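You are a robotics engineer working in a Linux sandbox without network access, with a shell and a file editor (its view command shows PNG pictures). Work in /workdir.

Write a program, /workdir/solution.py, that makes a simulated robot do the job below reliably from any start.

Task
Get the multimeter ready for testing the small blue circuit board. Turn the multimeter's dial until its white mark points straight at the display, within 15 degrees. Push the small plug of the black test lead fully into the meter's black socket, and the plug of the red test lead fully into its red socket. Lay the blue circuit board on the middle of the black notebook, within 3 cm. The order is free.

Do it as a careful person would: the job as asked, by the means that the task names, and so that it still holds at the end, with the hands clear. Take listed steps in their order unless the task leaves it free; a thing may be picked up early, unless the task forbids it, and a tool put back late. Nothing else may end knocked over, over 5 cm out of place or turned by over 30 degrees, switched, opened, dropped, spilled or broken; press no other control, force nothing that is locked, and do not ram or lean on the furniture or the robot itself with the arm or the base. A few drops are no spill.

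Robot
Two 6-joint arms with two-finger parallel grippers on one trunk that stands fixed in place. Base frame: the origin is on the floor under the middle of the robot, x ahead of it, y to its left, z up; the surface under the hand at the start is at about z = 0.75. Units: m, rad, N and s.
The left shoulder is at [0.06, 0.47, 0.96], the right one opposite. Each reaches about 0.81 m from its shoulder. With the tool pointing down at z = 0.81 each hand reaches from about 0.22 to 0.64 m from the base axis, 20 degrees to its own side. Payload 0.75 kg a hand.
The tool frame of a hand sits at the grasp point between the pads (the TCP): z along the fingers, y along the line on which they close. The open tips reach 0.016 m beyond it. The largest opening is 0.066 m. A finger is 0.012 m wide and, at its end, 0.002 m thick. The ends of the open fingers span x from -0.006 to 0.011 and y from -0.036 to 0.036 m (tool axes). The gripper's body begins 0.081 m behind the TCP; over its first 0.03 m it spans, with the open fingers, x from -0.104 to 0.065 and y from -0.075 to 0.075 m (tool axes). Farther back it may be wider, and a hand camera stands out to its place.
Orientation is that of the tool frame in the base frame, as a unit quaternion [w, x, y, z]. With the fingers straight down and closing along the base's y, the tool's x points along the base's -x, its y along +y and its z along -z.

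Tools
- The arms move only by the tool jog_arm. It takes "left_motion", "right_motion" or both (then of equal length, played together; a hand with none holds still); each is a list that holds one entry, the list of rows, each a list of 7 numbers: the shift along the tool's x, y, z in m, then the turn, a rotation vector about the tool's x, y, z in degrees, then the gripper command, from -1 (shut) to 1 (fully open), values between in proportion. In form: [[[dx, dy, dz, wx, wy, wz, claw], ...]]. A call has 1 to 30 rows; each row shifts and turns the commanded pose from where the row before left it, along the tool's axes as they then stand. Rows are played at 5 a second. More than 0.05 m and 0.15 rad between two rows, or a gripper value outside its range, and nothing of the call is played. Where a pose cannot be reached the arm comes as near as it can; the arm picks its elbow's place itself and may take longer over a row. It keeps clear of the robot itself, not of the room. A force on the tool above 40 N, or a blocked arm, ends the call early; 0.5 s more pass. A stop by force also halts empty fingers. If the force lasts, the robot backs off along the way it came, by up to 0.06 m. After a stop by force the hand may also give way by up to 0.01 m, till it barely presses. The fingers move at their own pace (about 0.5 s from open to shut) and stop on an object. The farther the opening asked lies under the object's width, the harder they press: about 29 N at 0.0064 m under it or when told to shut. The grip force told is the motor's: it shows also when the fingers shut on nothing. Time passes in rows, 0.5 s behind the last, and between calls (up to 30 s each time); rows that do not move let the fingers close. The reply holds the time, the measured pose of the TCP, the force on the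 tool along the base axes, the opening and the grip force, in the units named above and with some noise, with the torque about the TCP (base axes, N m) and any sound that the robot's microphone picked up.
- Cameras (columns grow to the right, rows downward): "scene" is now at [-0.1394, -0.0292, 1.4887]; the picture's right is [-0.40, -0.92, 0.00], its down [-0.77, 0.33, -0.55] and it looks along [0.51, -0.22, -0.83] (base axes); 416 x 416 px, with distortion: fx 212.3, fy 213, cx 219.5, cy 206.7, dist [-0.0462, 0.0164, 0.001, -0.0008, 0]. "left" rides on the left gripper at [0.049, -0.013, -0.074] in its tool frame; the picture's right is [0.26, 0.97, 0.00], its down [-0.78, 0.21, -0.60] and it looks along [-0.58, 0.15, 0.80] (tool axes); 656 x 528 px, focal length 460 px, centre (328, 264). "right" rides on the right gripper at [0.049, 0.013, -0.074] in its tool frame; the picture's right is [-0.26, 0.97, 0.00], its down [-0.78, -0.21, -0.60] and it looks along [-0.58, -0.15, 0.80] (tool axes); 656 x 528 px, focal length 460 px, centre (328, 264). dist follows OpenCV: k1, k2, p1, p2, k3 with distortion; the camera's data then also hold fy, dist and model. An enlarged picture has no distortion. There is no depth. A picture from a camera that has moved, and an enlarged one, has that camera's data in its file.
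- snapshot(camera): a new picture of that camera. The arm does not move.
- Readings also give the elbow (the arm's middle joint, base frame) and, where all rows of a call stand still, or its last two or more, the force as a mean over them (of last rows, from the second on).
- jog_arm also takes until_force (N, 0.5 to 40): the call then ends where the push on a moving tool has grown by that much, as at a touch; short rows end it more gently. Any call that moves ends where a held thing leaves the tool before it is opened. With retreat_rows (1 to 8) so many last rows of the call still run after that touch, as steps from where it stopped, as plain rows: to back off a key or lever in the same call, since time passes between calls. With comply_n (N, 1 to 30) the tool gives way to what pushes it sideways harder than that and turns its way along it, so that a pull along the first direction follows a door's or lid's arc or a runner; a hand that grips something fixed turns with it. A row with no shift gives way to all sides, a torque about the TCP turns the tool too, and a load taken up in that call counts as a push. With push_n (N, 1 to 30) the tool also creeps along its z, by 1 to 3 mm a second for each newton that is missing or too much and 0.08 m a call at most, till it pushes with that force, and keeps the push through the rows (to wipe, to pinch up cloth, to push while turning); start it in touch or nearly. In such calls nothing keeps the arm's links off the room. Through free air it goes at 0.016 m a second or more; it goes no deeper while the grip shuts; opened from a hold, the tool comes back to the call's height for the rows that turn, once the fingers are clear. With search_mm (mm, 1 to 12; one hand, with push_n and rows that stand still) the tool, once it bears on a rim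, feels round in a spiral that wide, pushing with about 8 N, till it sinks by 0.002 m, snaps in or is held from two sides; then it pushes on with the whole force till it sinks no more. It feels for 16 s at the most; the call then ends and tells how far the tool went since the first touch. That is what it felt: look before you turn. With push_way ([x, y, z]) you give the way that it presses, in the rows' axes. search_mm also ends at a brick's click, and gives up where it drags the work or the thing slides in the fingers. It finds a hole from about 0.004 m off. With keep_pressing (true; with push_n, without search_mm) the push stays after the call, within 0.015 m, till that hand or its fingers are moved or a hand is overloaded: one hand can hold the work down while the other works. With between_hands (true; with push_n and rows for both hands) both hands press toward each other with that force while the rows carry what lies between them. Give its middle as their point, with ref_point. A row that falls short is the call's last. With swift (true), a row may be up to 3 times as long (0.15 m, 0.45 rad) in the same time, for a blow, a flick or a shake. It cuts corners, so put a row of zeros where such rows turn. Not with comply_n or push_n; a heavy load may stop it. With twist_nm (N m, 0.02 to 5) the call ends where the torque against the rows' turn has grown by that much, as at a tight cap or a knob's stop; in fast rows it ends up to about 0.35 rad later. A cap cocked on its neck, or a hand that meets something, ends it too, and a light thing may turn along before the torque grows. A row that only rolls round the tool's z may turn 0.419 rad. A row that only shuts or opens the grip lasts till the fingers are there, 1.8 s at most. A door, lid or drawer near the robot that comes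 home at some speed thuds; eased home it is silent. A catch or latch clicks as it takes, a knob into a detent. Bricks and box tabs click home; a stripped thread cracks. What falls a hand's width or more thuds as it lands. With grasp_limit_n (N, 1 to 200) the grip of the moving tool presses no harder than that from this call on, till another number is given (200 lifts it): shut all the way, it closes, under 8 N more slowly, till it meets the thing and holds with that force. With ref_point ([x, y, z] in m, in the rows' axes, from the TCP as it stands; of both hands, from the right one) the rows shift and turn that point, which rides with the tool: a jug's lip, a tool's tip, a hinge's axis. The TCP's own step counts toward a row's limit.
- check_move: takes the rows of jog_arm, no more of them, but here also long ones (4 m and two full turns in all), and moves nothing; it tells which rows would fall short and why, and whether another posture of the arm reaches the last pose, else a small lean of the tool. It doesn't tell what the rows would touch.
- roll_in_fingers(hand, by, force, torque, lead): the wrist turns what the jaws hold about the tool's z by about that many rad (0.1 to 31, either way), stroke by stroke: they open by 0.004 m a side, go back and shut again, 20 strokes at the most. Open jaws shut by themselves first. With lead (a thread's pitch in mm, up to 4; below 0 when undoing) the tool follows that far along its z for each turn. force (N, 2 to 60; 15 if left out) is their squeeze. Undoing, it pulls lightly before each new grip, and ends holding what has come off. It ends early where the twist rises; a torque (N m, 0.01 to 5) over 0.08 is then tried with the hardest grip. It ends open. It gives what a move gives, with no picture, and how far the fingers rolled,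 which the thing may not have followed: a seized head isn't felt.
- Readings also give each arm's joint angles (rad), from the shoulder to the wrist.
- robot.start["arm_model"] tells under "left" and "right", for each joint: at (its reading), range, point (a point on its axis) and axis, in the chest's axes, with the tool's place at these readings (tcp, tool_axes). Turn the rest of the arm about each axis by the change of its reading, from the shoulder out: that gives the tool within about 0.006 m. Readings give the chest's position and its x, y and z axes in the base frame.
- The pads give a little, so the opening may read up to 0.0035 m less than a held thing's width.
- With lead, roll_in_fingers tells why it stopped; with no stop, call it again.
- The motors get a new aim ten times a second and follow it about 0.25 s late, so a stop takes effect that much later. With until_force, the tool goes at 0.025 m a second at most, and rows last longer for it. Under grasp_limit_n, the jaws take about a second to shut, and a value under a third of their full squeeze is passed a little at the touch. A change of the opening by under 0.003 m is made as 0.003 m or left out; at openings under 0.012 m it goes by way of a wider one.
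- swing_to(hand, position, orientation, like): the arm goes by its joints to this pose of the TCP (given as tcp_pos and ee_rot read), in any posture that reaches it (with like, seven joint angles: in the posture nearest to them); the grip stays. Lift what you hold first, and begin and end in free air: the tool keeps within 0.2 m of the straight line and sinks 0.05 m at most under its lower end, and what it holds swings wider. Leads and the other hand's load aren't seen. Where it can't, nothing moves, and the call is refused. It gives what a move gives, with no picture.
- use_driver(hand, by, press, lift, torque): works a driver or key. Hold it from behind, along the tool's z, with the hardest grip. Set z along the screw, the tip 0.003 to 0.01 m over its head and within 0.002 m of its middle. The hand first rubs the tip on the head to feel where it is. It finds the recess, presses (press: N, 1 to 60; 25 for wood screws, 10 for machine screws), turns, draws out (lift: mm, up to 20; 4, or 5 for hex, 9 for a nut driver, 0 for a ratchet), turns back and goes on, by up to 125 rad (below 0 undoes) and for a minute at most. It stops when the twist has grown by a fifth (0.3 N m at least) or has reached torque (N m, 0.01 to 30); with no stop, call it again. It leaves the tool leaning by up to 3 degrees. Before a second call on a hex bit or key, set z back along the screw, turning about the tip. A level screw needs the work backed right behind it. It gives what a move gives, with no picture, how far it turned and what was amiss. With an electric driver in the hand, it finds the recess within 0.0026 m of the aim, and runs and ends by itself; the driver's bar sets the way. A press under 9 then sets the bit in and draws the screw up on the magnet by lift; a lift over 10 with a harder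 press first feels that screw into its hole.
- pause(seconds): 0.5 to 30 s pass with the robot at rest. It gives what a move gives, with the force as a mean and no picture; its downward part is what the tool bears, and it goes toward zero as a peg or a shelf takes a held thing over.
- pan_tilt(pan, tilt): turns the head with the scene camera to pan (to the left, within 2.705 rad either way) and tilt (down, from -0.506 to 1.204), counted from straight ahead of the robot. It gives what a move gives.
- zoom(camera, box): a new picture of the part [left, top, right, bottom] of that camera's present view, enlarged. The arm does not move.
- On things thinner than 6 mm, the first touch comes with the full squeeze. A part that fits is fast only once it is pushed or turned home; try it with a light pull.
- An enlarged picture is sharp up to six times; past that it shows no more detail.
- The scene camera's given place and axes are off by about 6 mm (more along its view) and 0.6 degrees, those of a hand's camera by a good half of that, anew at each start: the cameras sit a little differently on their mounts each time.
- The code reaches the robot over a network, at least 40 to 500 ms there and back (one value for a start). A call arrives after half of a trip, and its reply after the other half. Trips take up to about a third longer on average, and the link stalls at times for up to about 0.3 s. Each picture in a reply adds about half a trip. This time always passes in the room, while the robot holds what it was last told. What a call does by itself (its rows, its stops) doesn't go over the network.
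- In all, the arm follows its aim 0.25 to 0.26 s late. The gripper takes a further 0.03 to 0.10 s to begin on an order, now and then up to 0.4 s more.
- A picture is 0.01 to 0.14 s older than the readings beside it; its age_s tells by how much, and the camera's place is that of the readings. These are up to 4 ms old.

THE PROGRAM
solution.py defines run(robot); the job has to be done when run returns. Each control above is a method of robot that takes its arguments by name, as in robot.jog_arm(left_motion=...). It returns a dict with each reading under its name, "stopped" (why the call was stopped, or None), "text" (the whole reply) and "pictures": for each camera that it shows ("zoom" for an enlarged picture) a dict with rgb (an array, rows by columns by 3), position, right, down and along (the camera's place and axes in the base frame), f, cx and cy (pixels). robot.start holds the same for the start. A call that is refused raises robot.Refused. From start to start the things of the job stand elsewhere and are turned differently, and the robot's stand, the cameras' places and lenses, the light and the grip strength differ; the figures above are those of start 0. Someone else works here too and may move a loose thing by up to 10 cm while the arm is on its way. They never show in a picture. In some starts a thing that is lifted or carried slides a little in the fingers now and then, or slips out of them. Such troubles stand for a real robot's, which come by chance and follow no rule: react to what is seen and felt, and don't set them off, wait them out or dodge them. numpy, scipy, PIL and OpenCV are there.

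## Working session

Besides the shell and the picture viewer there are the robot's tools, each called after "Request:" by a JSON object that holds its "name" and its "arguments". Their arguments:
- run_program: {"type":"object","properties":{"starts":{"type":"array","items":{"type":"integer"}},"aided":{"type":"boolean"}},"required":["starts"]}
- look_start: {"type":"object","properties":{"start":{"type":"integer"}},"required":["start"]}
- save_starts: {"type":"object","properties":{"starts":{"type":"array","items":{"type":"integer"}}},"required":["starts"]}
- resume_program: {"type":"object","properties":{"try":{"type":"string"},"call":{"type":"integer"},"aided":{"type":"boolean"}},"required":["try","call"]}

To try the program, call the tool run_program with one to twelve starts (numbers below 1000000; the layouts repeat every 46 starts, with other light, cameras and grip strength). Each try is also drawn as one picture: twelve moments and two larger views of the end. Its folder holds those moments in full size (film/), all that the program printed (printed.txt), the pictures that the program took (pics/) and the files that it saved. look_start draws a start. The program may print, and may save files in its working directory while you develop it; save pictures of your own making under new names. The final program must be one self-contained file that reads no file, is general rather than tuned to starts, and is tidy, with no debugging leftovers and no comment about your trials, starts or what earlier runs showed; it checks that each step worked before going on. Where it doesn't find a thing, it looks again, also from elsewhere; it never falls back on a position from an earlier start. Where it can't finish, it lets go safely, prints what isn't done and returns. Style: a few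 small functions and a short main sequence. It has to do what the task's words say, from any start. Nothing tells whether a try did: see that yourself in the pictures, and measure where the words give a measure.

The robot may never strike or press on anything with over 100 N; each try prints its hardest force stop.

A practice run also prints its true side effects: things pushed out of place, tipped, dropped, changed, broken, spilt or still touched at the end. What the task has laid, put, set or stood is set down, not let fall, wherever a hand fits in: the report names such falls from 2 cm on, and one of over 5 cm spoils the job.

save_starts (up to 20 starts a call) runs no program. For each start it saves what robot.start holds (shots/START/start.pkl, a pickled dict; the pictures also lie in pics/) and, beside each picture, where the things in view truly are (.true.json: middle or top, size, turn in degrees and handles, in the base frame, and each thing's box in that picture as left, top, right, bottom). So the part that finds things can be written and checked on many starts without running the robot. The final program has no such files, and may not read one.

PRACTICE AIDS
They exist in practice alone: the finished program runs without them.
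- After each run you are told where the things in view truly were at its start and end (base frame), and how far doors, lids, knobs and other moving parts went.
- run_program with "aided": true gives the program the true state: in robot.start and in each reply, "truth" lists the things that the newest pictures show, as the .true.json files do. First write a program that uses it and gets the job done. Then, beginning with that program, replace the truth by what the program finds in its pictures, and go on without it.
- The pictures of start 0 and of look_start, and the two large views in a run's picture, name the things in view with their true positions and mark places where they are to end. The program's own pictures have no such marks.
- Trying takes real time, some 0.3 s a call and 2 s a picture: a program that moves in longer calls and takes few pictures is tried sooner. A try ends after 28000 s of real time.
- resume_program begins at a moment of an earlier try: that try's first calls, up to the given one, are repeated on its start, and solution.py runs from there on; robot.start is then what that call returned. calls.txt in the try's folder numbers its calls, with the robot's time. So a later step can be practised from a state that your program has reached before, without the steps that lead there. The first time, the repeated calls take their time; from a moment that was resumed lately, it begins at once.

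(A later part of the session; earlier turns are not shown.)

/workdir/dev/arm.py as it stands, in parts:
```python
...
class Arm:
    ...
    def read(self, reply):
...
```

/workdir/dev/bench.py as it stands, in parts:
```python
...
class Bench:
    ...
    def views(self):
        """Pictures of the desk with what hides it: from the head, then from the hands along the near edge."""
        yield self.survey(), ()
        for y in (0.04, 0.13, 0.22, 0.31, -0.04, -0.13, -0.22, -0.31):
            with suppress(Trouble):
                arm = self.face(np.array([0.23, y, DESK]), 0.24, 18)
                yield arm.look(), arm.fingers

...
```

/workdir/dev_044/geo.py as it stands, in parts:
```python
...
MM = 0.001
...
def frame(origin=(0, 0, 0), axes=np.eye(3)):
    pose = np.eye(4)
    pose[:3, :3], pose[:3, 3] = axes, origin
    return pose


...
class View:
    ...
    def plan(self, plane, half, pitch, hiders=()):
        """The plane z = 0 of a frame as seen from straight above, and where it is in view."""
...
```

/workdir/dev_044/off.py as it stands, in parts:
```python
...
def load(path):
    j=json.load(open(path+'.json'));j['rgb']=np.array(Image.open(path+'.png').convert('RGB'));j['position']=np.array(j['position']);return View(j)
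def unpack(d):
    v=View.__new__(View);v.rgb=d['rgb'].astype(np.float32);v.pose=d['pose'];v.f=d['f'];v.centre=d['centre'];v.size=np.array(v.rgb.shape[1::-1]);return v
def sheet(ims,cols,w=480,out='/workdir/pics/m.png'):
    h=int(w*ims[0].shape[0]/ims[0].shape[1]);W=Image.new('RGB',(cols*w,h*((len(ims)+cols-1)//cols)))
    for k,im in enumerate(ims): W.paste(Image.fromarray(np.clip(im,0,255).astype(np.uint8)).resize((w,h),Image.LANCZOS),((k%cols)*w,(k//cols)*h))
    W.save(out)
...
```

```bash
cd /workdir && grep -nE "PLAN|TROUBLE|SWING|BUG|STOP|board|guess|see plug|plug shut|plug stood" runs/050_start29/log.txt | cut -c1-220 | head -150
```

```text
43:board 0.71 [246. -42. 750.] yaw 80.0 z [0. 0. 1.]
64:see board 0.74 [248.1 -48.3 750. ] yaw 84.0 z [0. 0. 1.]
65:keep 14 board
66:PLAN leads 291 0.003 True
67:PLAN board right 0.044 0.062 [247.2 -56.5 766. ] yaw -96.0 z [ 0.  0. -1.] [330.3 -17.2 766. ] yaw -96.0 z [ 0.  0. -1.]
69:see board 0.72 [247.4 -47.6 750. ] yaw 84.0 z [0. 0. 1.]
70:keep 15 board
75:board shut None [247.2 -55.6 765.9] yaw -95.7 z [ 0.001  0.002 -1.   ] [ -5.6 -13.2   4.7] [0.21, -0.28, 0.04] 0.0304 33.5 []
78:board over None [328.8 -17.4 773. ] yaw -96.2 z [-0.004  0.003 -1.   ] [-12.2 -18.6   3.7] [0.19, -0.21, -0.03] 0.0304 32.9 []
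80:board laid None [330.  -17.9 765.7] yaw -96.2 z [-0.002 -0.004 -1.   ] [-11.9 -18.3   5.6] [0.29, -0.08, -0.12] 0.0304 33.3 []
85:board 0.72 [327.   -1.5 750. ] yaw 100.0 z [0. 0. 1.]
88:see board 0.72 [327.7  -9.9 750. ] yaw -92.0 z [0. 0. 1.]
89:keep 18 board
90:PLAN leads 388 0.007 True
91:PLAN board right 0.044 0.103 [327.3 -22.3 767.5] yaw -92.0 z [ 0.009  0.259 -0.966] [369.9 -41.4 767.5] yaw -92.0 z [ 0.009  0.259 -0.966]
93:see board 0.61 [329.1  -9.2 750. ] yaw -92.0 z [0. 0. 1.]
94:keep 19 board
97:board shut None [329.1 -22.2 765.2] yaw -91.7 z [ 0.009  0.258 -0.966] [-4.  -5.8  5.6] [0.03, 0.19, -0.03] 0.031 32.9 []
100:board over None [368.5 -41.7 775.7] yaw -91.9 z [ 0.006  0.259 -0.966] [-3.6 -3.   3.4] [-0.22, 0.14, 0.14] 0.0307 32.6 []
102:board laid None [370.3 -41.3 766.9] yaw -92.2 z [ 0.01   0.259 -0.966] [-6.  -4.9  5.4] [-0.22, 0.13, 0.08] 0.0307 33.0 []
107:board 0.72 [363. -21. 750.] yaw 100.0 z [0. 0. 1.]
110:see board 0.71 [367.2 -32.9 750. ] yaw -88.0 z [0. 0. 1.]
111:keep 22 board
112:PLAN leads 624 0.008 True
113:PLAN board right 0.057 0.073 [366.5 -34.1 767.5] yaw -121.0 z [ 0.133  0.222 -0.966] [409.3 -21.2 767.5] yaw -121.0 z [ 0.133  0.222 -0.966]
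115:see board 0.75 [366.5 -29.4 750. ] yaw -84.0 z [0. 0. 1.]
116:keep 23 board
119:board shut None [365.9 -29.9 765.9] yaw -120.8 z [ 0.131  0.224 -0.966] [ -9.8 -13.9   4.8] [0.09, -0.2, 0.05] 0.0307 33.4 []
122:board over None [409.8 -20.5 775.8] yaw -121.3 z [ 0.136  0.225 -0.965] [-3.6 -3.6  3.6] [-0.33, 0.21, 0.0] 0.0307 32.5 []
124:board laid None [408.7 -21.6 765.4] yaw -120.9 z [ 0.131  0.219 -0.967] [2.2 2.3 5.9] [-0.3, 0.18, 0.04] 0.0307 33.1 []
129:board 0.73 [412.5  -3.  750. ] yaw 70.0 z [0. 0. 1.]
132:see board 0.71 [414.6 -12.1 750. ] yaw -114.0 z [0. 0. 1.]
133:keep 26 board
134:PLAN leads 480 0.0 True
135:PLAN board right 0.044 0.057 [409.5 -23.5 767.5] yaw -114.0 z [ 0.105  0.236 -0.966] [556.1 -33.4 780.3] yaw -138.6 z [ 0.483  0.425 -0.766]
137:see board 0.63 [416.   -9.3 750. ] yaw 62.0 z [0. 0. 1.]
138:keep 27 board
142:board shut None [410.3 -21.8 766.1] yaw -114.1 z [ 0.102  0.236 -0.966] [2.1 2.3 6.5] [-0.21, 0.21, 0.1] 0.031 33.3 []
144:board over None [554.7 -32.1 808.8] yaw -138.3 z [ 0.481  0.432 -0.763] [-15.6 -13.3   4.4] [-0.31, 0.21, 0.12] 0.031 32.7 []
146:board laid None [557.9 -33.8 780.2] yaw -140.1 z [ 0.489  0.426 -0.762] [-15.8 -15.    4.7] [0.32, -0.14, -0.11] 0.031 32.9 []
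151:board 0.78 [579.   -7.5 750. ] yaw 50.0 z [0. 0. 1.]
154:guess 0.8 [356.  186.7 750. ] yaw 0.0 z [0. 0. 1.]
156:see plug red 1.52 [360.3 182.1 750.3] yaw 4.3 z [0.004 0.005 1.   ] 0
160:guess 0.66 [438.9 -26.7 750. ] yaw 180.0 z [0. 0. 1.]
162:see plug black 0.52 [453.7 -38.3 750.6] yaw 17.8 z [ 0.102 -0.135  0.986] 9
163:see plug black 0.46 [457.4 -47.2 753. ] yaw 22.3 z [-0.226  0.653  0.723] -44
164:see plug black 0.44 [461.  -36.1 755.5] yaw 111.8 z [-0.88 -0.36  0.31] -72
166:guess 0.62 [400.7 -35.  750. ] yaw 140.0 z [0. 0. 1.]
168:see plug black 0.62 [412.2 -49.7 748.9] yaw 140.6 z [0.015 0.274 0.962] 13
169:see plug black 0.64 [409.7 -52.3 750.3] yaw 138.8 z [0.197 0.5   0.843] 30
170:see plug black 1.5 [405.6 -52.9 752.7] yaw 144.3 z [ 0.584  0.812 -0.012] 91
174:see plug red 1.37 [362.8 182.8 750.8] yaw 4.5 z [ 0.017 -0.     1.   ] 0
176:PLAN red 0.0 left flip 0 tilt 12 swing 0
178:see plug red 1.58 [359.7 182.9 750.3] yaw 4.0 z [ 0.013 -0.002  1.   ] 0
182:see plug red 1.86 [359.6 183.  750.3] yaw 4.1 z [0.012 0.001 1.   ] 0
186:plug shut None [360.3 182.4 775.3] yaw -175.2 z [ 0.194  0.007 -0.981] [ 0.2 -1.2 -2.3] [0.02, 0.02, 0.03] 0.0076 33.3 []
231:see plug black 0.47 [404.3 -46.8 750. ] yaw 147.0 z [0.057 0.265 0.963] 15
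232:see plug black 0.48 [404.6 -48.9 751.1] yaw 130.4 z [-0.223  0.365  0.904] 4
233:see plug black 1.59 [403.4 -53.3 754.5] yaw 143.3 z [0.594 0.803 0.036] 88
235:PLAN black 0.27 right flip 12 tilt 0 swing LYING
237:see plug black 1.65 [405.6 -53.9 753.6] yaw 143.9 z [0.589 0.808 0.013] 89
241:see plug black 1.64 [406.  -54.7 754.5] yaw 143.6 z [0.593 0.805 0.01 ] 89
248:plug shut None [404.1 -37.3 773. ] yaw -37.5 z [-0.11   0.094 -0.99 ] [ -5.9 -11.1  12.1] [-0.52, 0.14, 0.11] 0.0 25.5 []
249:TROUBLE the plug is not in the fingers 
255:see plug black 1.44 [408.9 -46.3 747.4] yaw 139.1 z [0.076 0.396 0.915] 20
257:PLAN black 1.6 left flip 180 tilt 12 swing 90
260:see plug black 0.57 [406.4 -40.1 752.2] yaw 146.9 z [-0.065  0.769  0.636] 37
262:TROUBLE the black plug is not where it was seen 
268:see plug black 0.5 [410.7 -37.6 750. ] yaw 148.3 z [-0.211  0.133  0.968] 0
269:see plug black 0.71 [402.2 -31.8 754.9] yaw -127.7 z [ 0.683 -0.477  0.553] -56
270:see plug black 1.75 [405.7 -46.9 755.1] yaw 145.6 z [0.564 0.825 0.014] 89
272:PLAN black 0.4 right flip 12 tilt 0 swing LYING
274:see plug black 1.64 [406.7 -49.1 751.1] yaw 146.3 z [ 0.555  0.831 -0.017] 91
278:see plug black 1.71 [407.8 -50.5 754.1] yaw 145.6 z [0.564 0.826 0.013] 89
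285:plug shut None [404.8 -34.1 772.5] yaw -34.7 z [-0.124  0.087 -0.988] [ 7.4  3.7 13.8] [-0.53, 0.02, 0.14] 0.0 22.7 []
286:TROUBLE the plug is not in the fingers 
292:see plug black 0.72 [434.3 -32.6 751.5] yaw 177.6 z [ 0.285 -0.134  0.949] -7
293:see plug black 0.74 [399.7 -31.5 754.5] yaw -130.5 z [ 0.612 -0.462  0.642] -50
294:see plug black 1.73 [404.6 -45.5 754.6] yaw 147.1 z [0.541 0.84  0.048] 87
296:PLAN black 0.4 right flip 12 tilt 0 swing LYING
298:see plug black 1.57 [407.1 -47.1 753.7] yaw 146.5 z [0.552 0.834 0.017] 89
302:see plug black 1.63 [407.2 -47.4 754.1] yaw 146.4 z [0.553 0.833 0.009] 89
309:plug shut None [402.1 -30.8 771. ] yaw -33.3 z [-0.118  0.072 -0.99 ] [ 7.6  7.5 13.5] [-0.35, 0.27, 0.05] 0.0 25.5 []
310:TROUBLE the plug is not in the fingers 
316:see plug black 0.43 [405.2 -42.8 749.8] yaw 135.8 z [0.094 0.062 0.994] 6
317:see plug black 0.67 [410.4 -49.1 751. ] yaw 142.9 z [0.152 0.492 0.857] 29
318:see plug black 1.47 [406.3 -50.1 754.3] yaw 147.8 z [0.532 0.846 0.014] 89
320:PLAN black 0.36 right flip 12 tilt 0 swing LYING
322:see plug black 1.6 [406.4 -50.5 753.9] yaw 147.7 z [0.533 0.846 0.02 ] 89
326:see plug black 1.6 [406.4 -51.1 754.1] yaw 147.7 z [0.534 0.845 0.009] 89
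333:plug shut None [399.5 -34.7 764.1] yaw -32.4 z [-0.131  0.071 -0.989] [-1.  -1.1  6.4] [-0.18, -0.18, 0.08] 0.0059 33.9 []
334:STOPOVER [450. -80. 790.] yaw 90.0 z [ 0.309 -0.     0.951]
339:plug stood None [441.5 -66.5 802.1] yaw -77.8 z [ 0.921  0.223 -0.319] [-4.4 -8.8  7.4] [0.02, 0.3, 0.13] 0.0059 33.2 []
344:see plug black 0.48 [490.3 -72.2 750.8] yaw 77.9 z [-0.174 -0.12   0.977] -8
345:see plug black 0.63 [482.6 -73.9 754. ] yaw 80.4 z [ 0.649 -0.09   0.756] 41
346:see plug black 0.41 [471.  -70.6 756.2] yaw 29.8 z [-0.465  0.816  0.342] -70
349:see plug black 0.15 [423.8 -66.6 750.9] yaw 12.7 z [-0.239  0.033  0.971] -5
350:see plug black 0.22 [429.7 -71.4 753.2] yaw 14.1 z [-0.206  0.633  0.746] -42
351:see plug black 0.25 [430.5 -53.1 752.5] yaw 6.3 z [ 0.11  -0.891  0.44 ] 64
355:guess 0.64 [468.  -76.4 750. ] yaw 60.0 z [0. 0. 1.]
357:see plug black 0.67 [472.1 -88.6 750.7] yaw 66.5 z [0.196 0.045 0.979] 9
358:see plug black 0.73 [470.1 -86.7 752.3] yaw 62.9 z [0.523 0.106 0.846] 25
359:see plug black 1.87 [465.5 -87.6 754.9] yaw 81.9 z [ 0.901 -0.249  0.355] 68
361:PLAN black 0.0 right flip 12 tilt 0 swing LYING
363:see plug black 2.34 [466.8 -89.8 754.7] yaw 82.5 z [ 0.911 -0.248  0.329] 69
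368:see plug black 2.38 [466.7 -89.3 754.5] yaw 82.6 z [ 0.911 -0.248  0.33 ] 69
372:plug shut None [478.  -85.4 772.8] yaw -96.9 z [ 0.079  0.544 -0.836] [-9.2 -8.4  5.3] [0.06, 0.34, 0.12] 0.0059 33.1 []
373:STOPOVER [ 350. -200.  790.] yaw 30.0 z [ 0.155 -0.268  0.951]
378:plug stood None [ 358.  -188.2  804.8] yaw -138.5 z [ 0.646 -0.702 -0.299] [ -4.6 -13.6   6.7] [0.23, 0.1, 0.15] 0.0059 32.8 []
383:see plug black 0.25 [ 357.6 -216.7  750. ] yaw -69.9 z [-0.18   0.148  0.972] 7
384:see plug black 0.37 [ 356.5 -213.3  752.1] yaw -60.6 z [ 0.062 -0.509  0.858] 11
385:see plug black 0.26 [ 380.9 -203.4  751.8] yaw 87.5 z [ 0.862 -0.052  0.504] 60
388:see plug black 0.52 [471.8 -68.9 751.2] yaw 30.3 z [-0.182  0.122  0.976] -11
389:see plug black 0.49 [453.9 -64.6 754.9] yaw 10.4 z [ 0.144 -0.719  0.68 ] 47
390:see plug black 0.49 [470.  -58.1 754.9] yaw 18.4 z [ 0.309 -0.919  0.244] 76
393:see plug black 0.49 [455.3 -74.5 749.8] yaw 11.7 z [-0.039  0.132  0.99 ] -8
394:see plug black 0.45 [454.3 -77.8 753.5] yaw -151.6 z [-0.194  0.571  0.798] 36
395:see plug black 0.35 [455.9 -84.1 756. ] yaw 10.0 z [-0.177  0.97   0.167] -80
398:see plug black 0.11 [442.3 -41.4 750. ] yaw 37.7 z [ 0.011 -0.018  1.   ] 1
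399:see plug black 0.13 [396.3 -65.8 752. ] yaw -132.5 z [-0.364 -0.32   0.875] 3
400:see plug black 0.27 [382.8 -65.6 754. ] yaw 34.6 z [ 0.561 -0.803  0.198] 79
404:guess 0.66 [ 357.2 -212.3  750. ] yaw 20.0 z [0. 0. 1.]
405:guess 0.61 [441.8 -67.1 750. ] yaw -160.0 z [0. 0. 1.]
406:guess 0.53 [318.3 161.  750. ] yaw -140.0 z [0. 0. 1.]
408:see plug black 0.45 [318.9 156.1 749.1] yaw -138.2 z [ 0.126 -0.051  0.991] -7
409:see plug black 0.46 [321.3 146.  754.5] yaw -151.1 z [-0.102  0.765  0.636] 46
410:see plug black 0.54 [316.2 146.  751.6] yaw -45.5 z [0.588 0.68  0.438] -64
415:see plug black 0.69 [264.2  47.1 776.5] yaw 140.9 z [-0.012 -0.264  0.964] -12
416:see plug black 0.65 [272.7  81.5 776.6] yaw 27.4 z [ 0.274 -0.484  0.831] 34
417:see plug black 0.62 [270.9  82.7 780. ] yaw 40.1 z [ 0.602 -0.732  0.319] 71
422:see plug black 0.54 [236.4  84.7 776. ] yaw -59.7 z [-0.118 -0.025  0.993] 7
423:see plug black 0.66 [265.8 106.8 781. ] yaw -63.2 z [-0.571 -0.419  0.706] 44
424:see plug black 0.95 [266.4 107.3 782.7] yaw -50.9 z [-0.755 -0.629  0.184] 79
429:see plug black 0.58 [319.2  96.8 775.9] yaw 124.3 z [-0.051 -0.162  0.985] -8
430:see plug black 0.62 [315.8 102.  779.5] yaw -158.4 z [ 0.229 -0.592  0.773] -39
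431:see plug black 0.6 [272.6  83.5 781.3] yaw 44.3 z [ 0.641 -0.685  0.345] 70
436:see plug black 0.6 [291.2 105.9 776.8] yaw -138.7 z [0.028 0.029 0.999] 0
437:see plug black 0.55 [279.   88.1 775.6] yaw 38.5 z [-0.236  0.366  0.9  ] -26
438:see plug black 0.49 [270.9  99.  777.9] yaw 39.1 z [ 0.592 -0.696  0.407] 66
443:see plug black 0.65 [340.3 129.3 774.3] yaw 124.7 z [-0.144 -0.135  0.98 ] -11
444:see plug black 0.6 [316.  103.2 780. ] yaw -152.3 z [ 0.416 -0.515  0.75 ] -40
445:see plug black 0.8 [325.1 105.8 778.4] yaw 36.4 z [ 0.585 -0.702  0.406] 66
450:see plug black 0.69 [312.1 155.3 779. ] yaw -135.6 z [-0.124  0.096  0.988] 9
451:see plug black 0.7 [312.2 149.3 780.3] yaw -145.2 z [-0.096  0.58   0.809] 32
452:see plug black 0.74 [271.4 140.8 782.9] yaw -136.8 z [ 0.656 -0.728  0.199] -78
455:guess 0.48 [270.   32.9 750. ] yaw 140.0 z [0. 0. 1.]
457:see plug black 0.63 [264.8  37.9 751.5] yaw 136.0 z [ 0.24  -0.381  0.893] -6
458:see plug black 0.61 [264.2  38.9 752.4] yaw 27.0 z [ 0.313 -0.458  0.832] 33
459:see plug black 0.85 [280.8  56.8 757.3] yaw -140.6 z [ 0.641 -0.727  0.246] -76
461:guess 0.48 [290.2  50.9 750. ] yaw 60.0 z [0. 0. 1.]
```

```bash
cd /workdir && cat vw3.py; python3 vw3.py 4 480 0.6 050_29:0:30,board 2>&1 | tail -3; ls runs/050_start29 runs/050_start29/film
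```

```text
# usage: vw3.py cols width gamma run:n,n run:n,n
exec(''.join(open(f'dev/{n}.py').read() for n in ('geo','dbg','meter','shape','plug','off')))
ims=[]
for spec in sys.argv[4:]:
  run,ns=spec.split(':');D=views('runs/'+run.replace('_','_start'))
  for d in D:
    if d['tag'] in ns.split(',') or str(d.get('n_')) in ns.split(','):
        v=unpack(d);im=np.uint8(255*(d['rgb']/255.)**float(sys.argv[3]))
        if d['tag']=='survey': im=np.ascontiguousarray(np.rot90(im[290:910,70:570],1))
        if 'P' in d and 'tool' in d: im=draw(v,d['P'],PLUG,[apply(d['tool'],p) for p in finger_parts(d['width'])],im)
        im=cv2.resize(im,(656,528));cv2.putText(im,f"{run} {d.get('n_')} {d['tag']}",(5,25),0,0.9,(0,255,255),2);ims.append(im)
sheet(ims,int(sys.argv[1]),int(sys.argv[2]))
    run,ns=spec.split(':');D=views('runs/'+run.replace('_','_start'))
    ^^^^^^
ValueError: too many values to unpack (expected 2)
runs/050_start29:
calls.txt
film
film.png
log.txt
notes.pkl
pics
printed.txt
solution.py
views.pkl

runs/050_start29/film:
00_0s.png
01_102s.png
02_234s.png
03_465s.png
04_646s.png
05_977s.png
06_1347s.png
07_1476s.png
08_1680s.png
09_1916s.png
10_2225s.png
11_2351s.png
```

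```bash
cd /workdir && python3 vw3.py 4 480 0.6 050_29:board,laid 2>&1 | tail -3
```

```text
(no output)
```

View /workdir/pics/m.png

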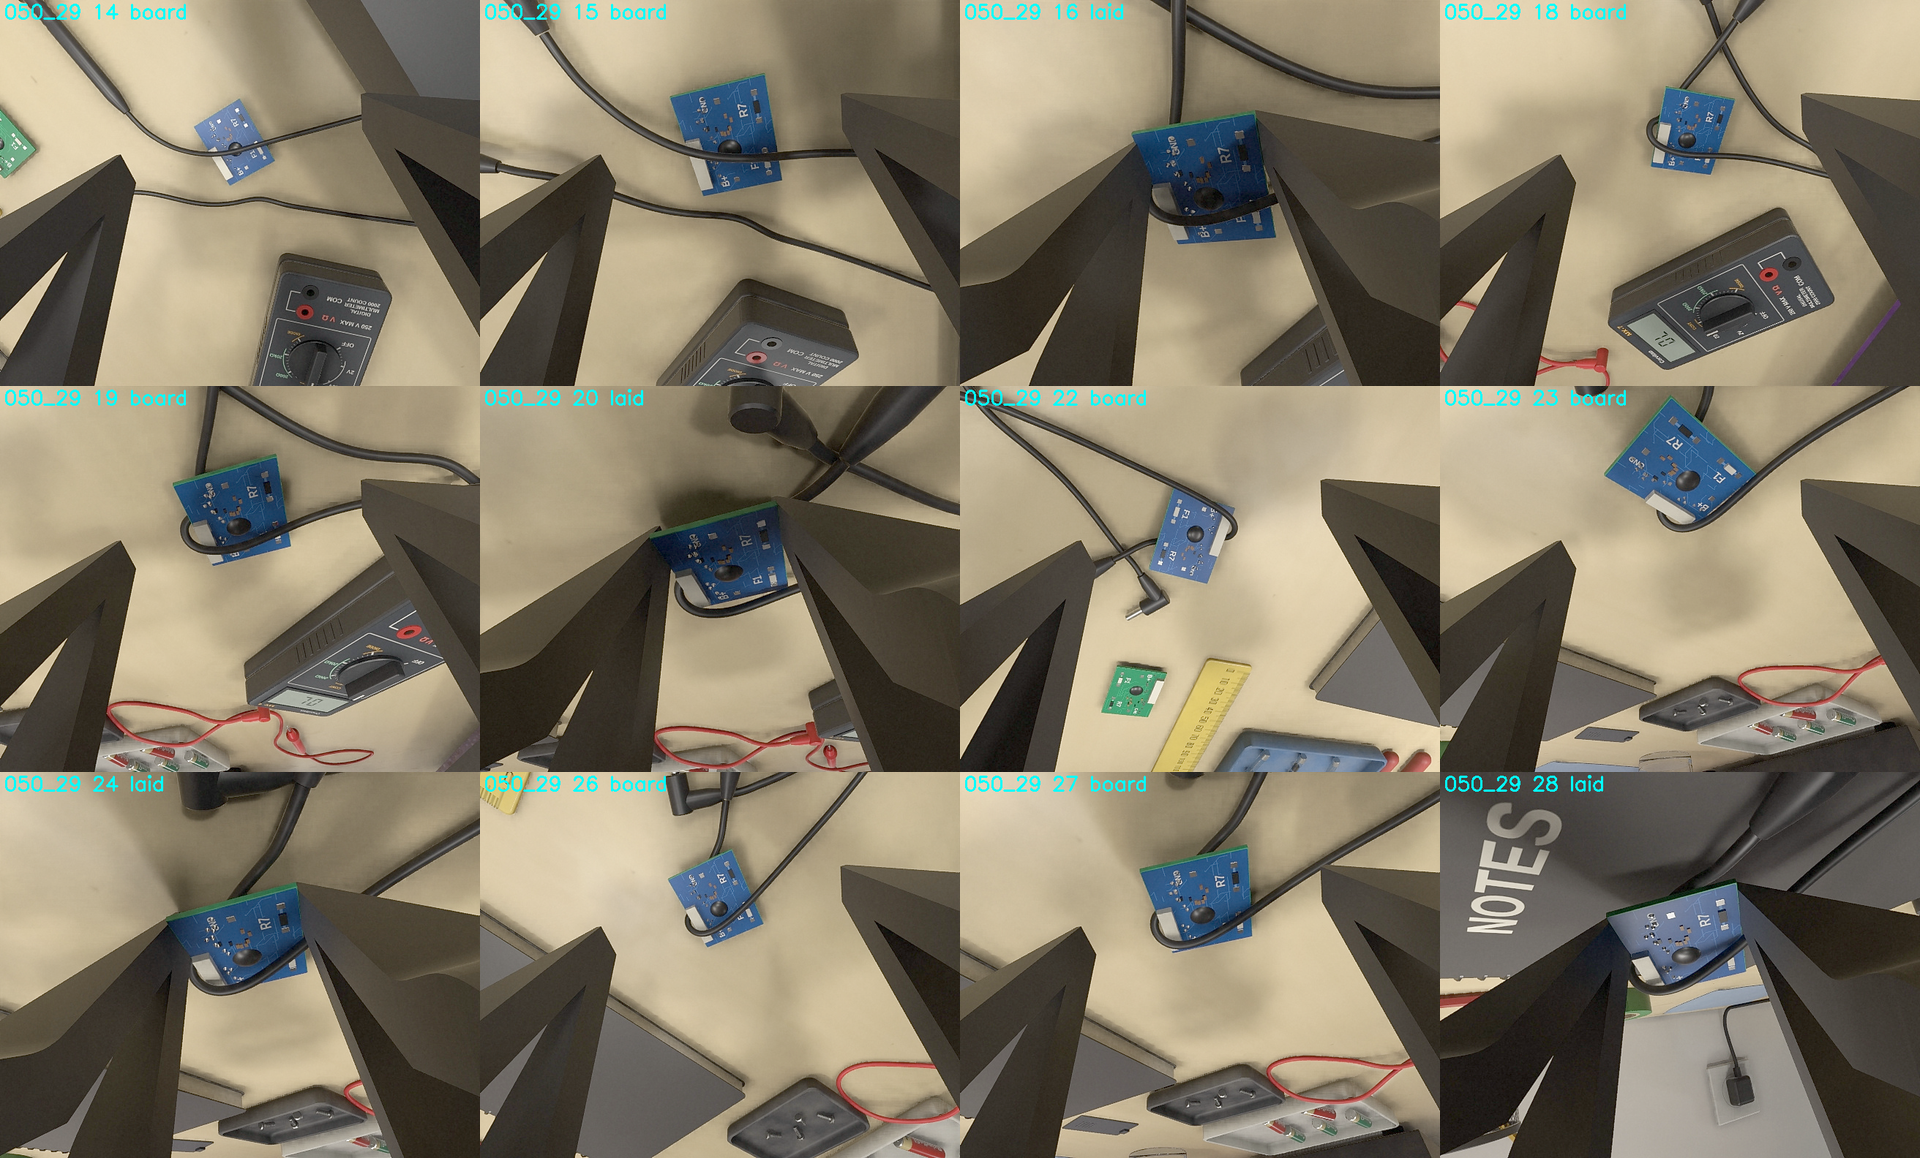

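```bash
cd /workdir; for f in runs/*/log.txt; do n=$(grep -c "PLAN leads" $f); [ "$n" -gt 0 ] && grep -q "PLAN leads.*True" $f && echo $f $(grep "PLAN leads" $f | cut -d' ' -f3-5 | tr '\n' '|'); done; echo; ls runs | sed 's/.*start//' | awk '{print $1%46}' | sort -n | uniq -c | tr '\n' ' '; cat dev/off.py
```

```text
runs/041_start0/log.txt 255 0.015 True|276 0.008 True|94 0.03 False|
runs/042_start0/log.txt 394 0.008 True|524 0.0 True|301 0.019 True|0 1.0 False|
runs/042_start22/log.txt 137 0.016 True|120 0.016 True|0 1.0 False|0 1.0 False|
runs/043_start48/log.txt 204 0.016 True|316 0.015 True|263 0.012 False|
runs/043_start54/log.txt 295 0.02 True|9 0.047 False|
runs/043_start56/log.txt 144 0.018 True|0 1.0 False|
runs/044_start54/log.txt 306 0.019 True|2 0.048 False|
runs/049_start54/log.txt 301 0.019 True|4 0.048 False|
runs/049_start56/log.txt 141 0.018 True|0 1.0 False|16 0.041 False|
runs/050_start27/log.txt 162 0.01 True|196 0.008 True|173 0.02 True|614 0.016 False|
runs/050_start29/log.txt 291 0.003 True|388 0.007 True|624 0.008 True|480 0.0 True|
runs/050_start56/log.txt 134 0.018 True|0 1.0 False|

      9 0      23 1      11 2      13 3       7 4       4 5       7 6      10 7       9 8       5 9      10 10       2 11      11 12       9 13       2 14       3 15       1 16       4 17       1 18       1 19       1 20       1 21       8 22       1 23       1 24       2 25       1 26       1 27       1 28       1 29       1 30       1 31       1 32       1 33 import pickle,glob,json,sys,time
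from PIL import Image
np.set_printoptions(suppress=True,linewidth=200,precision=4)
def load(path):
    j=json.load(open(path+'.json'));j['rgb']=np.array(Image.open(path+'.png').convert('RGB'));j['position']=np.array(j['position']);return View(j)
def unpack(d):
    v=View.__new__(View);v.rgb=d['rgb'].astype(np.float32);v.pose=d['pose'];v.f=d['f'];v.centre=d['centre'];v.size=np.array(v.rgb.shape[1::-1]);return v
def sheet(ims,cols,w=480,out='/workdir/pics/m.png'):
    h=int(w*ims[0].shape[0]/ims[0].shape[1]);W=Image.new('RGB',(cols*w,h*((len(ims)+cols-1)//cols)))
    for k,im in enumerate(ims): W.paste(Image.fromarray(np.clip(im,0,255).astype(np.uint8)).resize((w,h),Image.LANCZOS),((k%cols)*w,(k//cols)*h))
    W.save(out)
def views(run,name='views'):
    f=open(run+f'/{name}.pkl','rb');out=[]
    while True:
        try: d=pickle.load(f)
        except (EOFError,pickle.UnpicklingError): return out
        if isinstance(d,dict) and 'jpg' in d: d['rgb']=cv2.imdecode(d['jpg'],1)
        out+=d if isinstance(d,list) else [d]
class Fake:
    def __init__(s,n=1): s.start=pickle.load(open(f'/workdir/shots/{n}/start.pkl','rb'))
```

```bash
cd /workdir && cat > a70.py <<'E'
exec(''.join(open(f'dev/{n}.py').read() for n in ('geo','dbg','meter','shape','plug','off')))
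exec(open('dev/board.py').read())
ims=[]
for run in sys.argv[1:]:
    log=open('runs/'+run.replace('_','_start')+'/log.txt').read().split('\n')
    ns=[int(log[i-1].split()[1]) for i,l in enumerate(log) if l.startswith('PLAN leads')]
    D={d['n_']:d for d in views('runs/'+run.replace('_','_start'))}
    for n in (ns+[ns[-1]]*4)[:3]:
        d=D[n];v=unpack(d)
        im,seen=v.plan(frame(d['P'][:3,3]),(0.09,0.09),0.5*MM)
        im=np.ascontiguousarray(np.rot90(np.uint8(255*(im/255.)**0.6*seen[...,None]),1))
        cv2.putText(im,f"{run} {n} {np.round(d['P'][:2,3],2)}",(5,20),0,0.6,(0,255,255),2);ims.append(im)
sheet(ims,6,320)
E
python3 a70.py 041_0 042_0 042_22 043_48 043_54 043_56 050_27 050_29
```

```text
(no output)
```

View /workdir/pics/m.png

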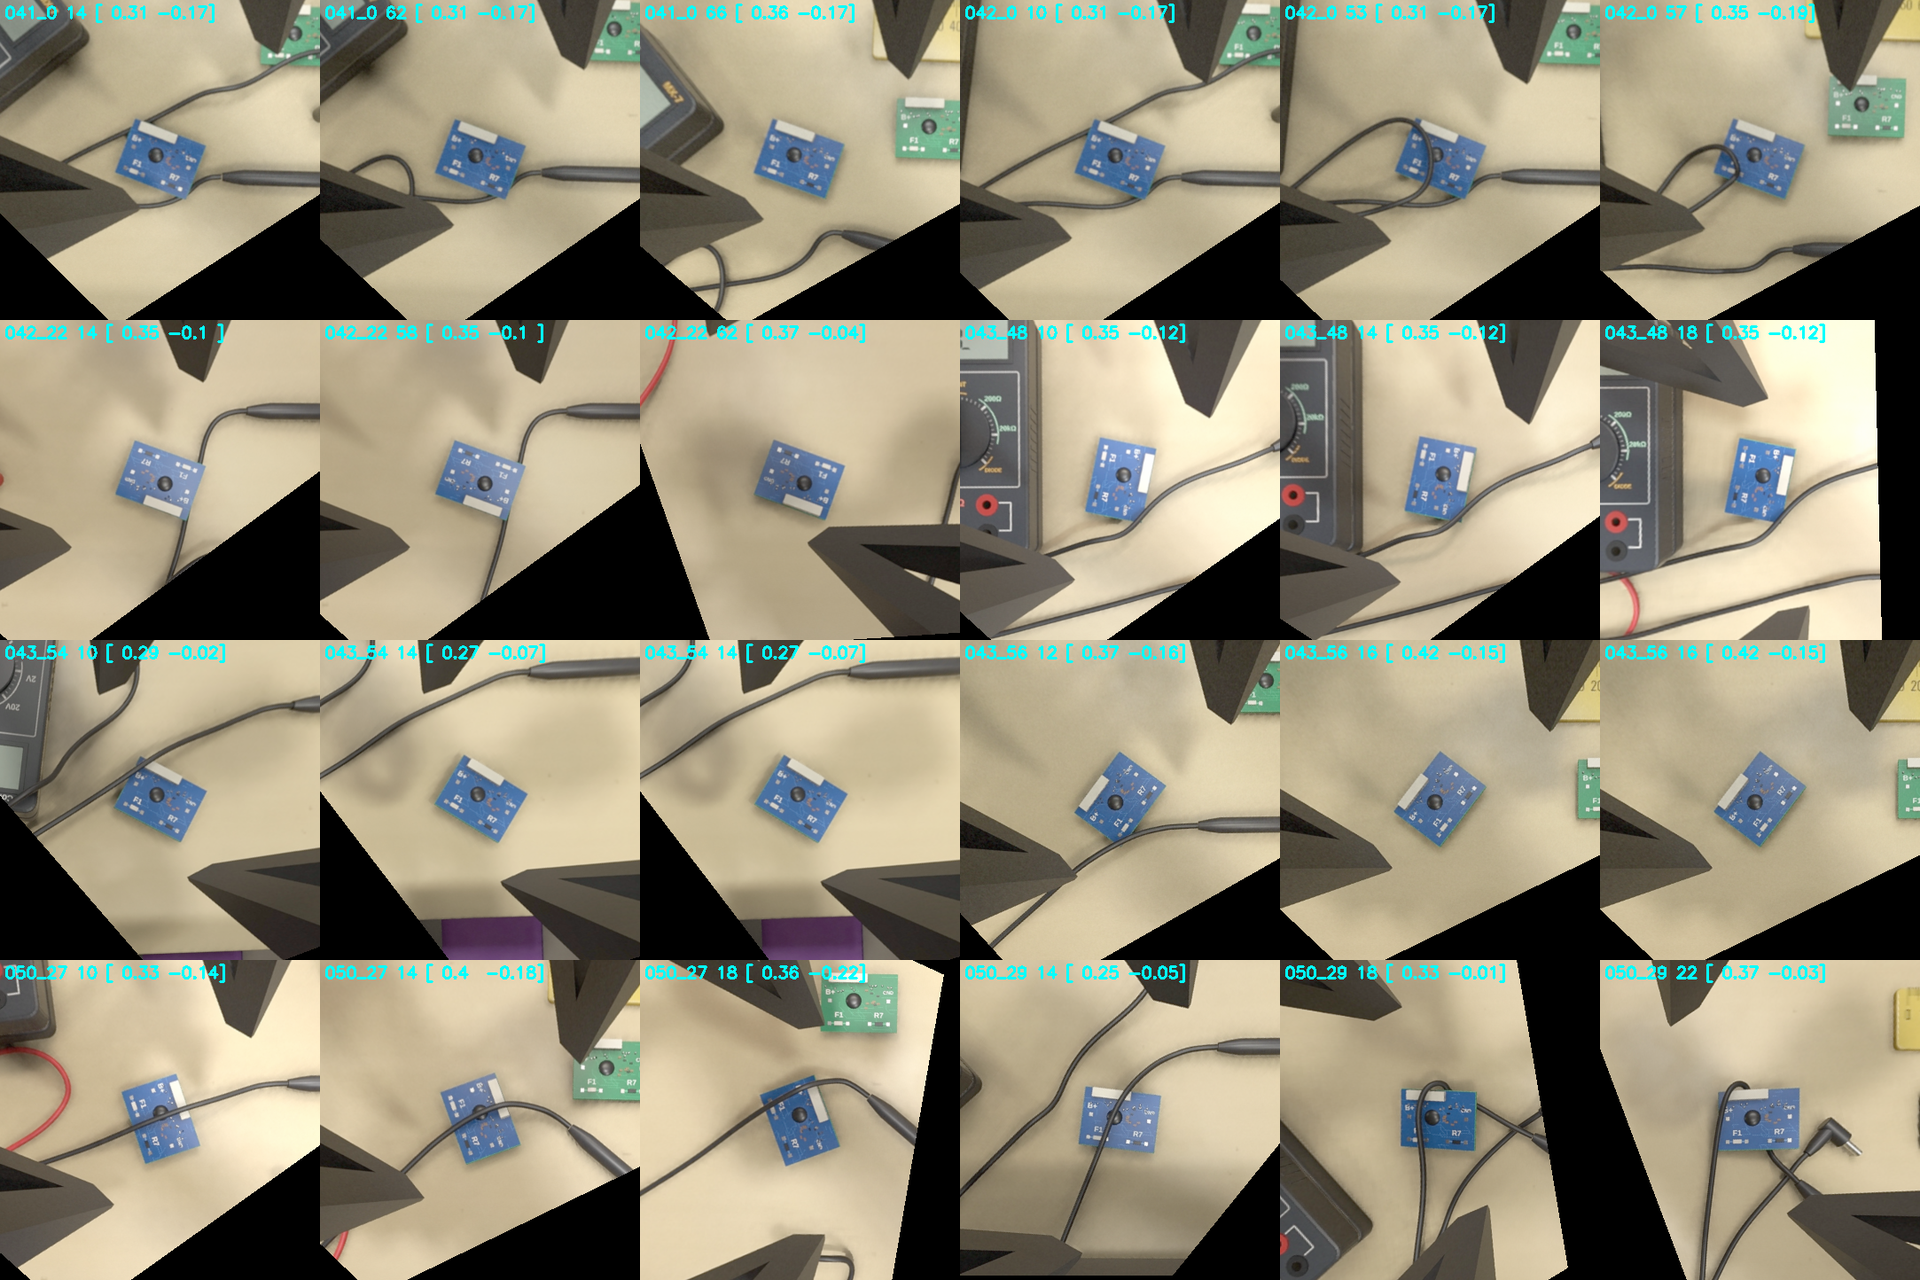

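```bash
cd /workdir && python3 - <<'E'
import json,glob
f=sorted(glob.glob('shots/1/pics/*scene*.true.json'))[0]
for t in json.load(open(f)) if isinstance(json.load(open(f)),list) else json.load(open(f)).get('things',[]):
    print({k:v for k,v in t.items() if k!='box'})
E
for f in runs/04[3-9]*/log.txt runs/050*/log.txt; do grep -qE "STOPOVER.* 790" $f && echo $f $(grep -E "^PLAN (red|black)|STOPOVER|TROUBLE|^PUSH" $f | awk '/^PLAN/{printf "%s:%s ",$2,$NF} /^STOPOVER/{printf "(stand) "} /^TROUBLE/{printf "T "} /^PUSH/{printf "P%s ",$NF}'); done
```

```text
{'name': 'range dial', 'centre': [0.417, 0.065, 0.78], 'handles': [[0.417, 0.065, 0.783]], 'moves': 'turns', 'axis': [0.0, 0.0, -1.0], 'pivot': [0.417, 0.065, 0.776], 'now': 45.0, 'shut_open': [0.0, 270.0]}
{'name': 'multimeter', 'centre': [0.417, 0.069, 0.763], 'size': [0.068, 0.126, 0.026], 'yaw': 4.0, 'tilt': 0, 'foot_top_z': [0.75, 0.776]}
{'name': 'test lead plug', 'centre': [0.38, -0.029, 0.757], 'size': [0.021, 0.009, 0.015], 'yaw': -94.0, 'tilt': 1, 'foot_top_z': [0.75, 0.765]}
{'name': 'salvaged circuit board', 'centre': [0.42, -0.127, 0.754], 'size': [0.042, 0.032, 0.008], 'yaw': -109.0, 'tilt': 0, 'foot_top_z': [0.75, 0.758]}
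{'name': 'notebook', 'centre': [0.583, -0.048, 0.756], 'size': [0.155, 0.21, 0.013], 'yaw': -89.0, 'tilt': 0, 'foot_top_z': [0.75, 0.763]}
{'name': 'test probe', 'centre': [0.341, -0.21, 0.756], 'size': [0.112, 0.013, 0.013], 'yaw': -90.0, 'tilt': 13, 'foot_top_z': [0.747, 0.765]}
{'name': 'spare circuit board', 'centre': [0.42, -0.19, 0.754], 'size': [0.042, 0.032, 0.008], 'yaw': -90.0, 'tilt': 0, 'foot_top_z': [0.75, 0.758]}
{'name': 'test lead', 'centre': [0.35, 0.198, 0.752], 'corners': [[0.384, 0.365, 0.752], [0.348, 0.378, 0.752], [0.342, 0.014, 0.752], [0.381, -0.016, 0.76]], 'top_z': 0.761}
{'name': 'test probe', 'centre': [0.403, 0.24, 0.755], 'size': [0.112, 0.013, 0.013], 'yaw': -89.0, 'tilt': 23, 'foot_top_z': [0.746, 0.765]}
{'name': 'ruler', 'centre': [0.476, -0.31, 0.751], 'size': [0.312, 0.034, 0.003], 'yaw': -90.0, 'tilt': 0, 'foot_top_z': [0.75, 0.753]}
{'name': 'glass fuse', 'centre': [0.542, -0.253, 0.757], 'size': [0.032, 0.006, 0.006], 'yaw': -98.0, 'tilt': 0, 'foot_top_z': [0.754, 0.76]}
{'name': 'small battery', 'centre': [0.529, 0.188, 0.759], 'size': [0.044, 0.01, 0.01], 'yaw': -78.0, 'tilt': 0, 'foot_top_z': [0.754, 0.764]}
{'name': 'case screw', 'centre': [0.552, 0.107, 0.756], 'size': [0.006, 0.006, 0.013], 'yaw': 50.0, 'tilt': 98, 'foot_top_z': [0.752, 0.761]}
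{'name': 'small battery', 'centre': [0.511, 0.246, 0.759], 'size': [0.044, 0.01, 0.01], 'yaw': -87.0, 'tilt': 0, 'foot_top_z': [0.754, 0.764]}
{'name': 'case screw', 'centre': [0.566, 0.097, 0.756], 'size': [0.006, 0.006, 0.013], 'yaw': -50.0, 'tilt': 98, 'foot_top_z': [0.752, 0.761]}
{'name': 'steel parts dish', 'centre': [0.35, -0.43, 0.771], 'size': [0.15, 0.146, 0.042], 'yaw': -90.0, 'tilt': 0, 'foot_top_z': [0.75, 0.792]}
runs/049_start54/log.txt black:-60 T black:-45 PTrue T red:0 T red:LYING T T red:LYING (stand) red:-90 (stand) red:0 PTrue
runs/049_start68/log.txt red:-15 T red:-15 PTrue black:None (stand) black:0 T black:LYING T black:-15 (stand) black:0 T black:LYING T black:LYING (stand) black:0 PFalse PTrue
runs/050_start29/log.txt red:0 PTrue black:LYING T black:90 T black:LYING T black:LYING T black:LYING (stand) black:LYING (stand) black:LYING (stand) T T T T T T black:LYING T T black:15 T
```

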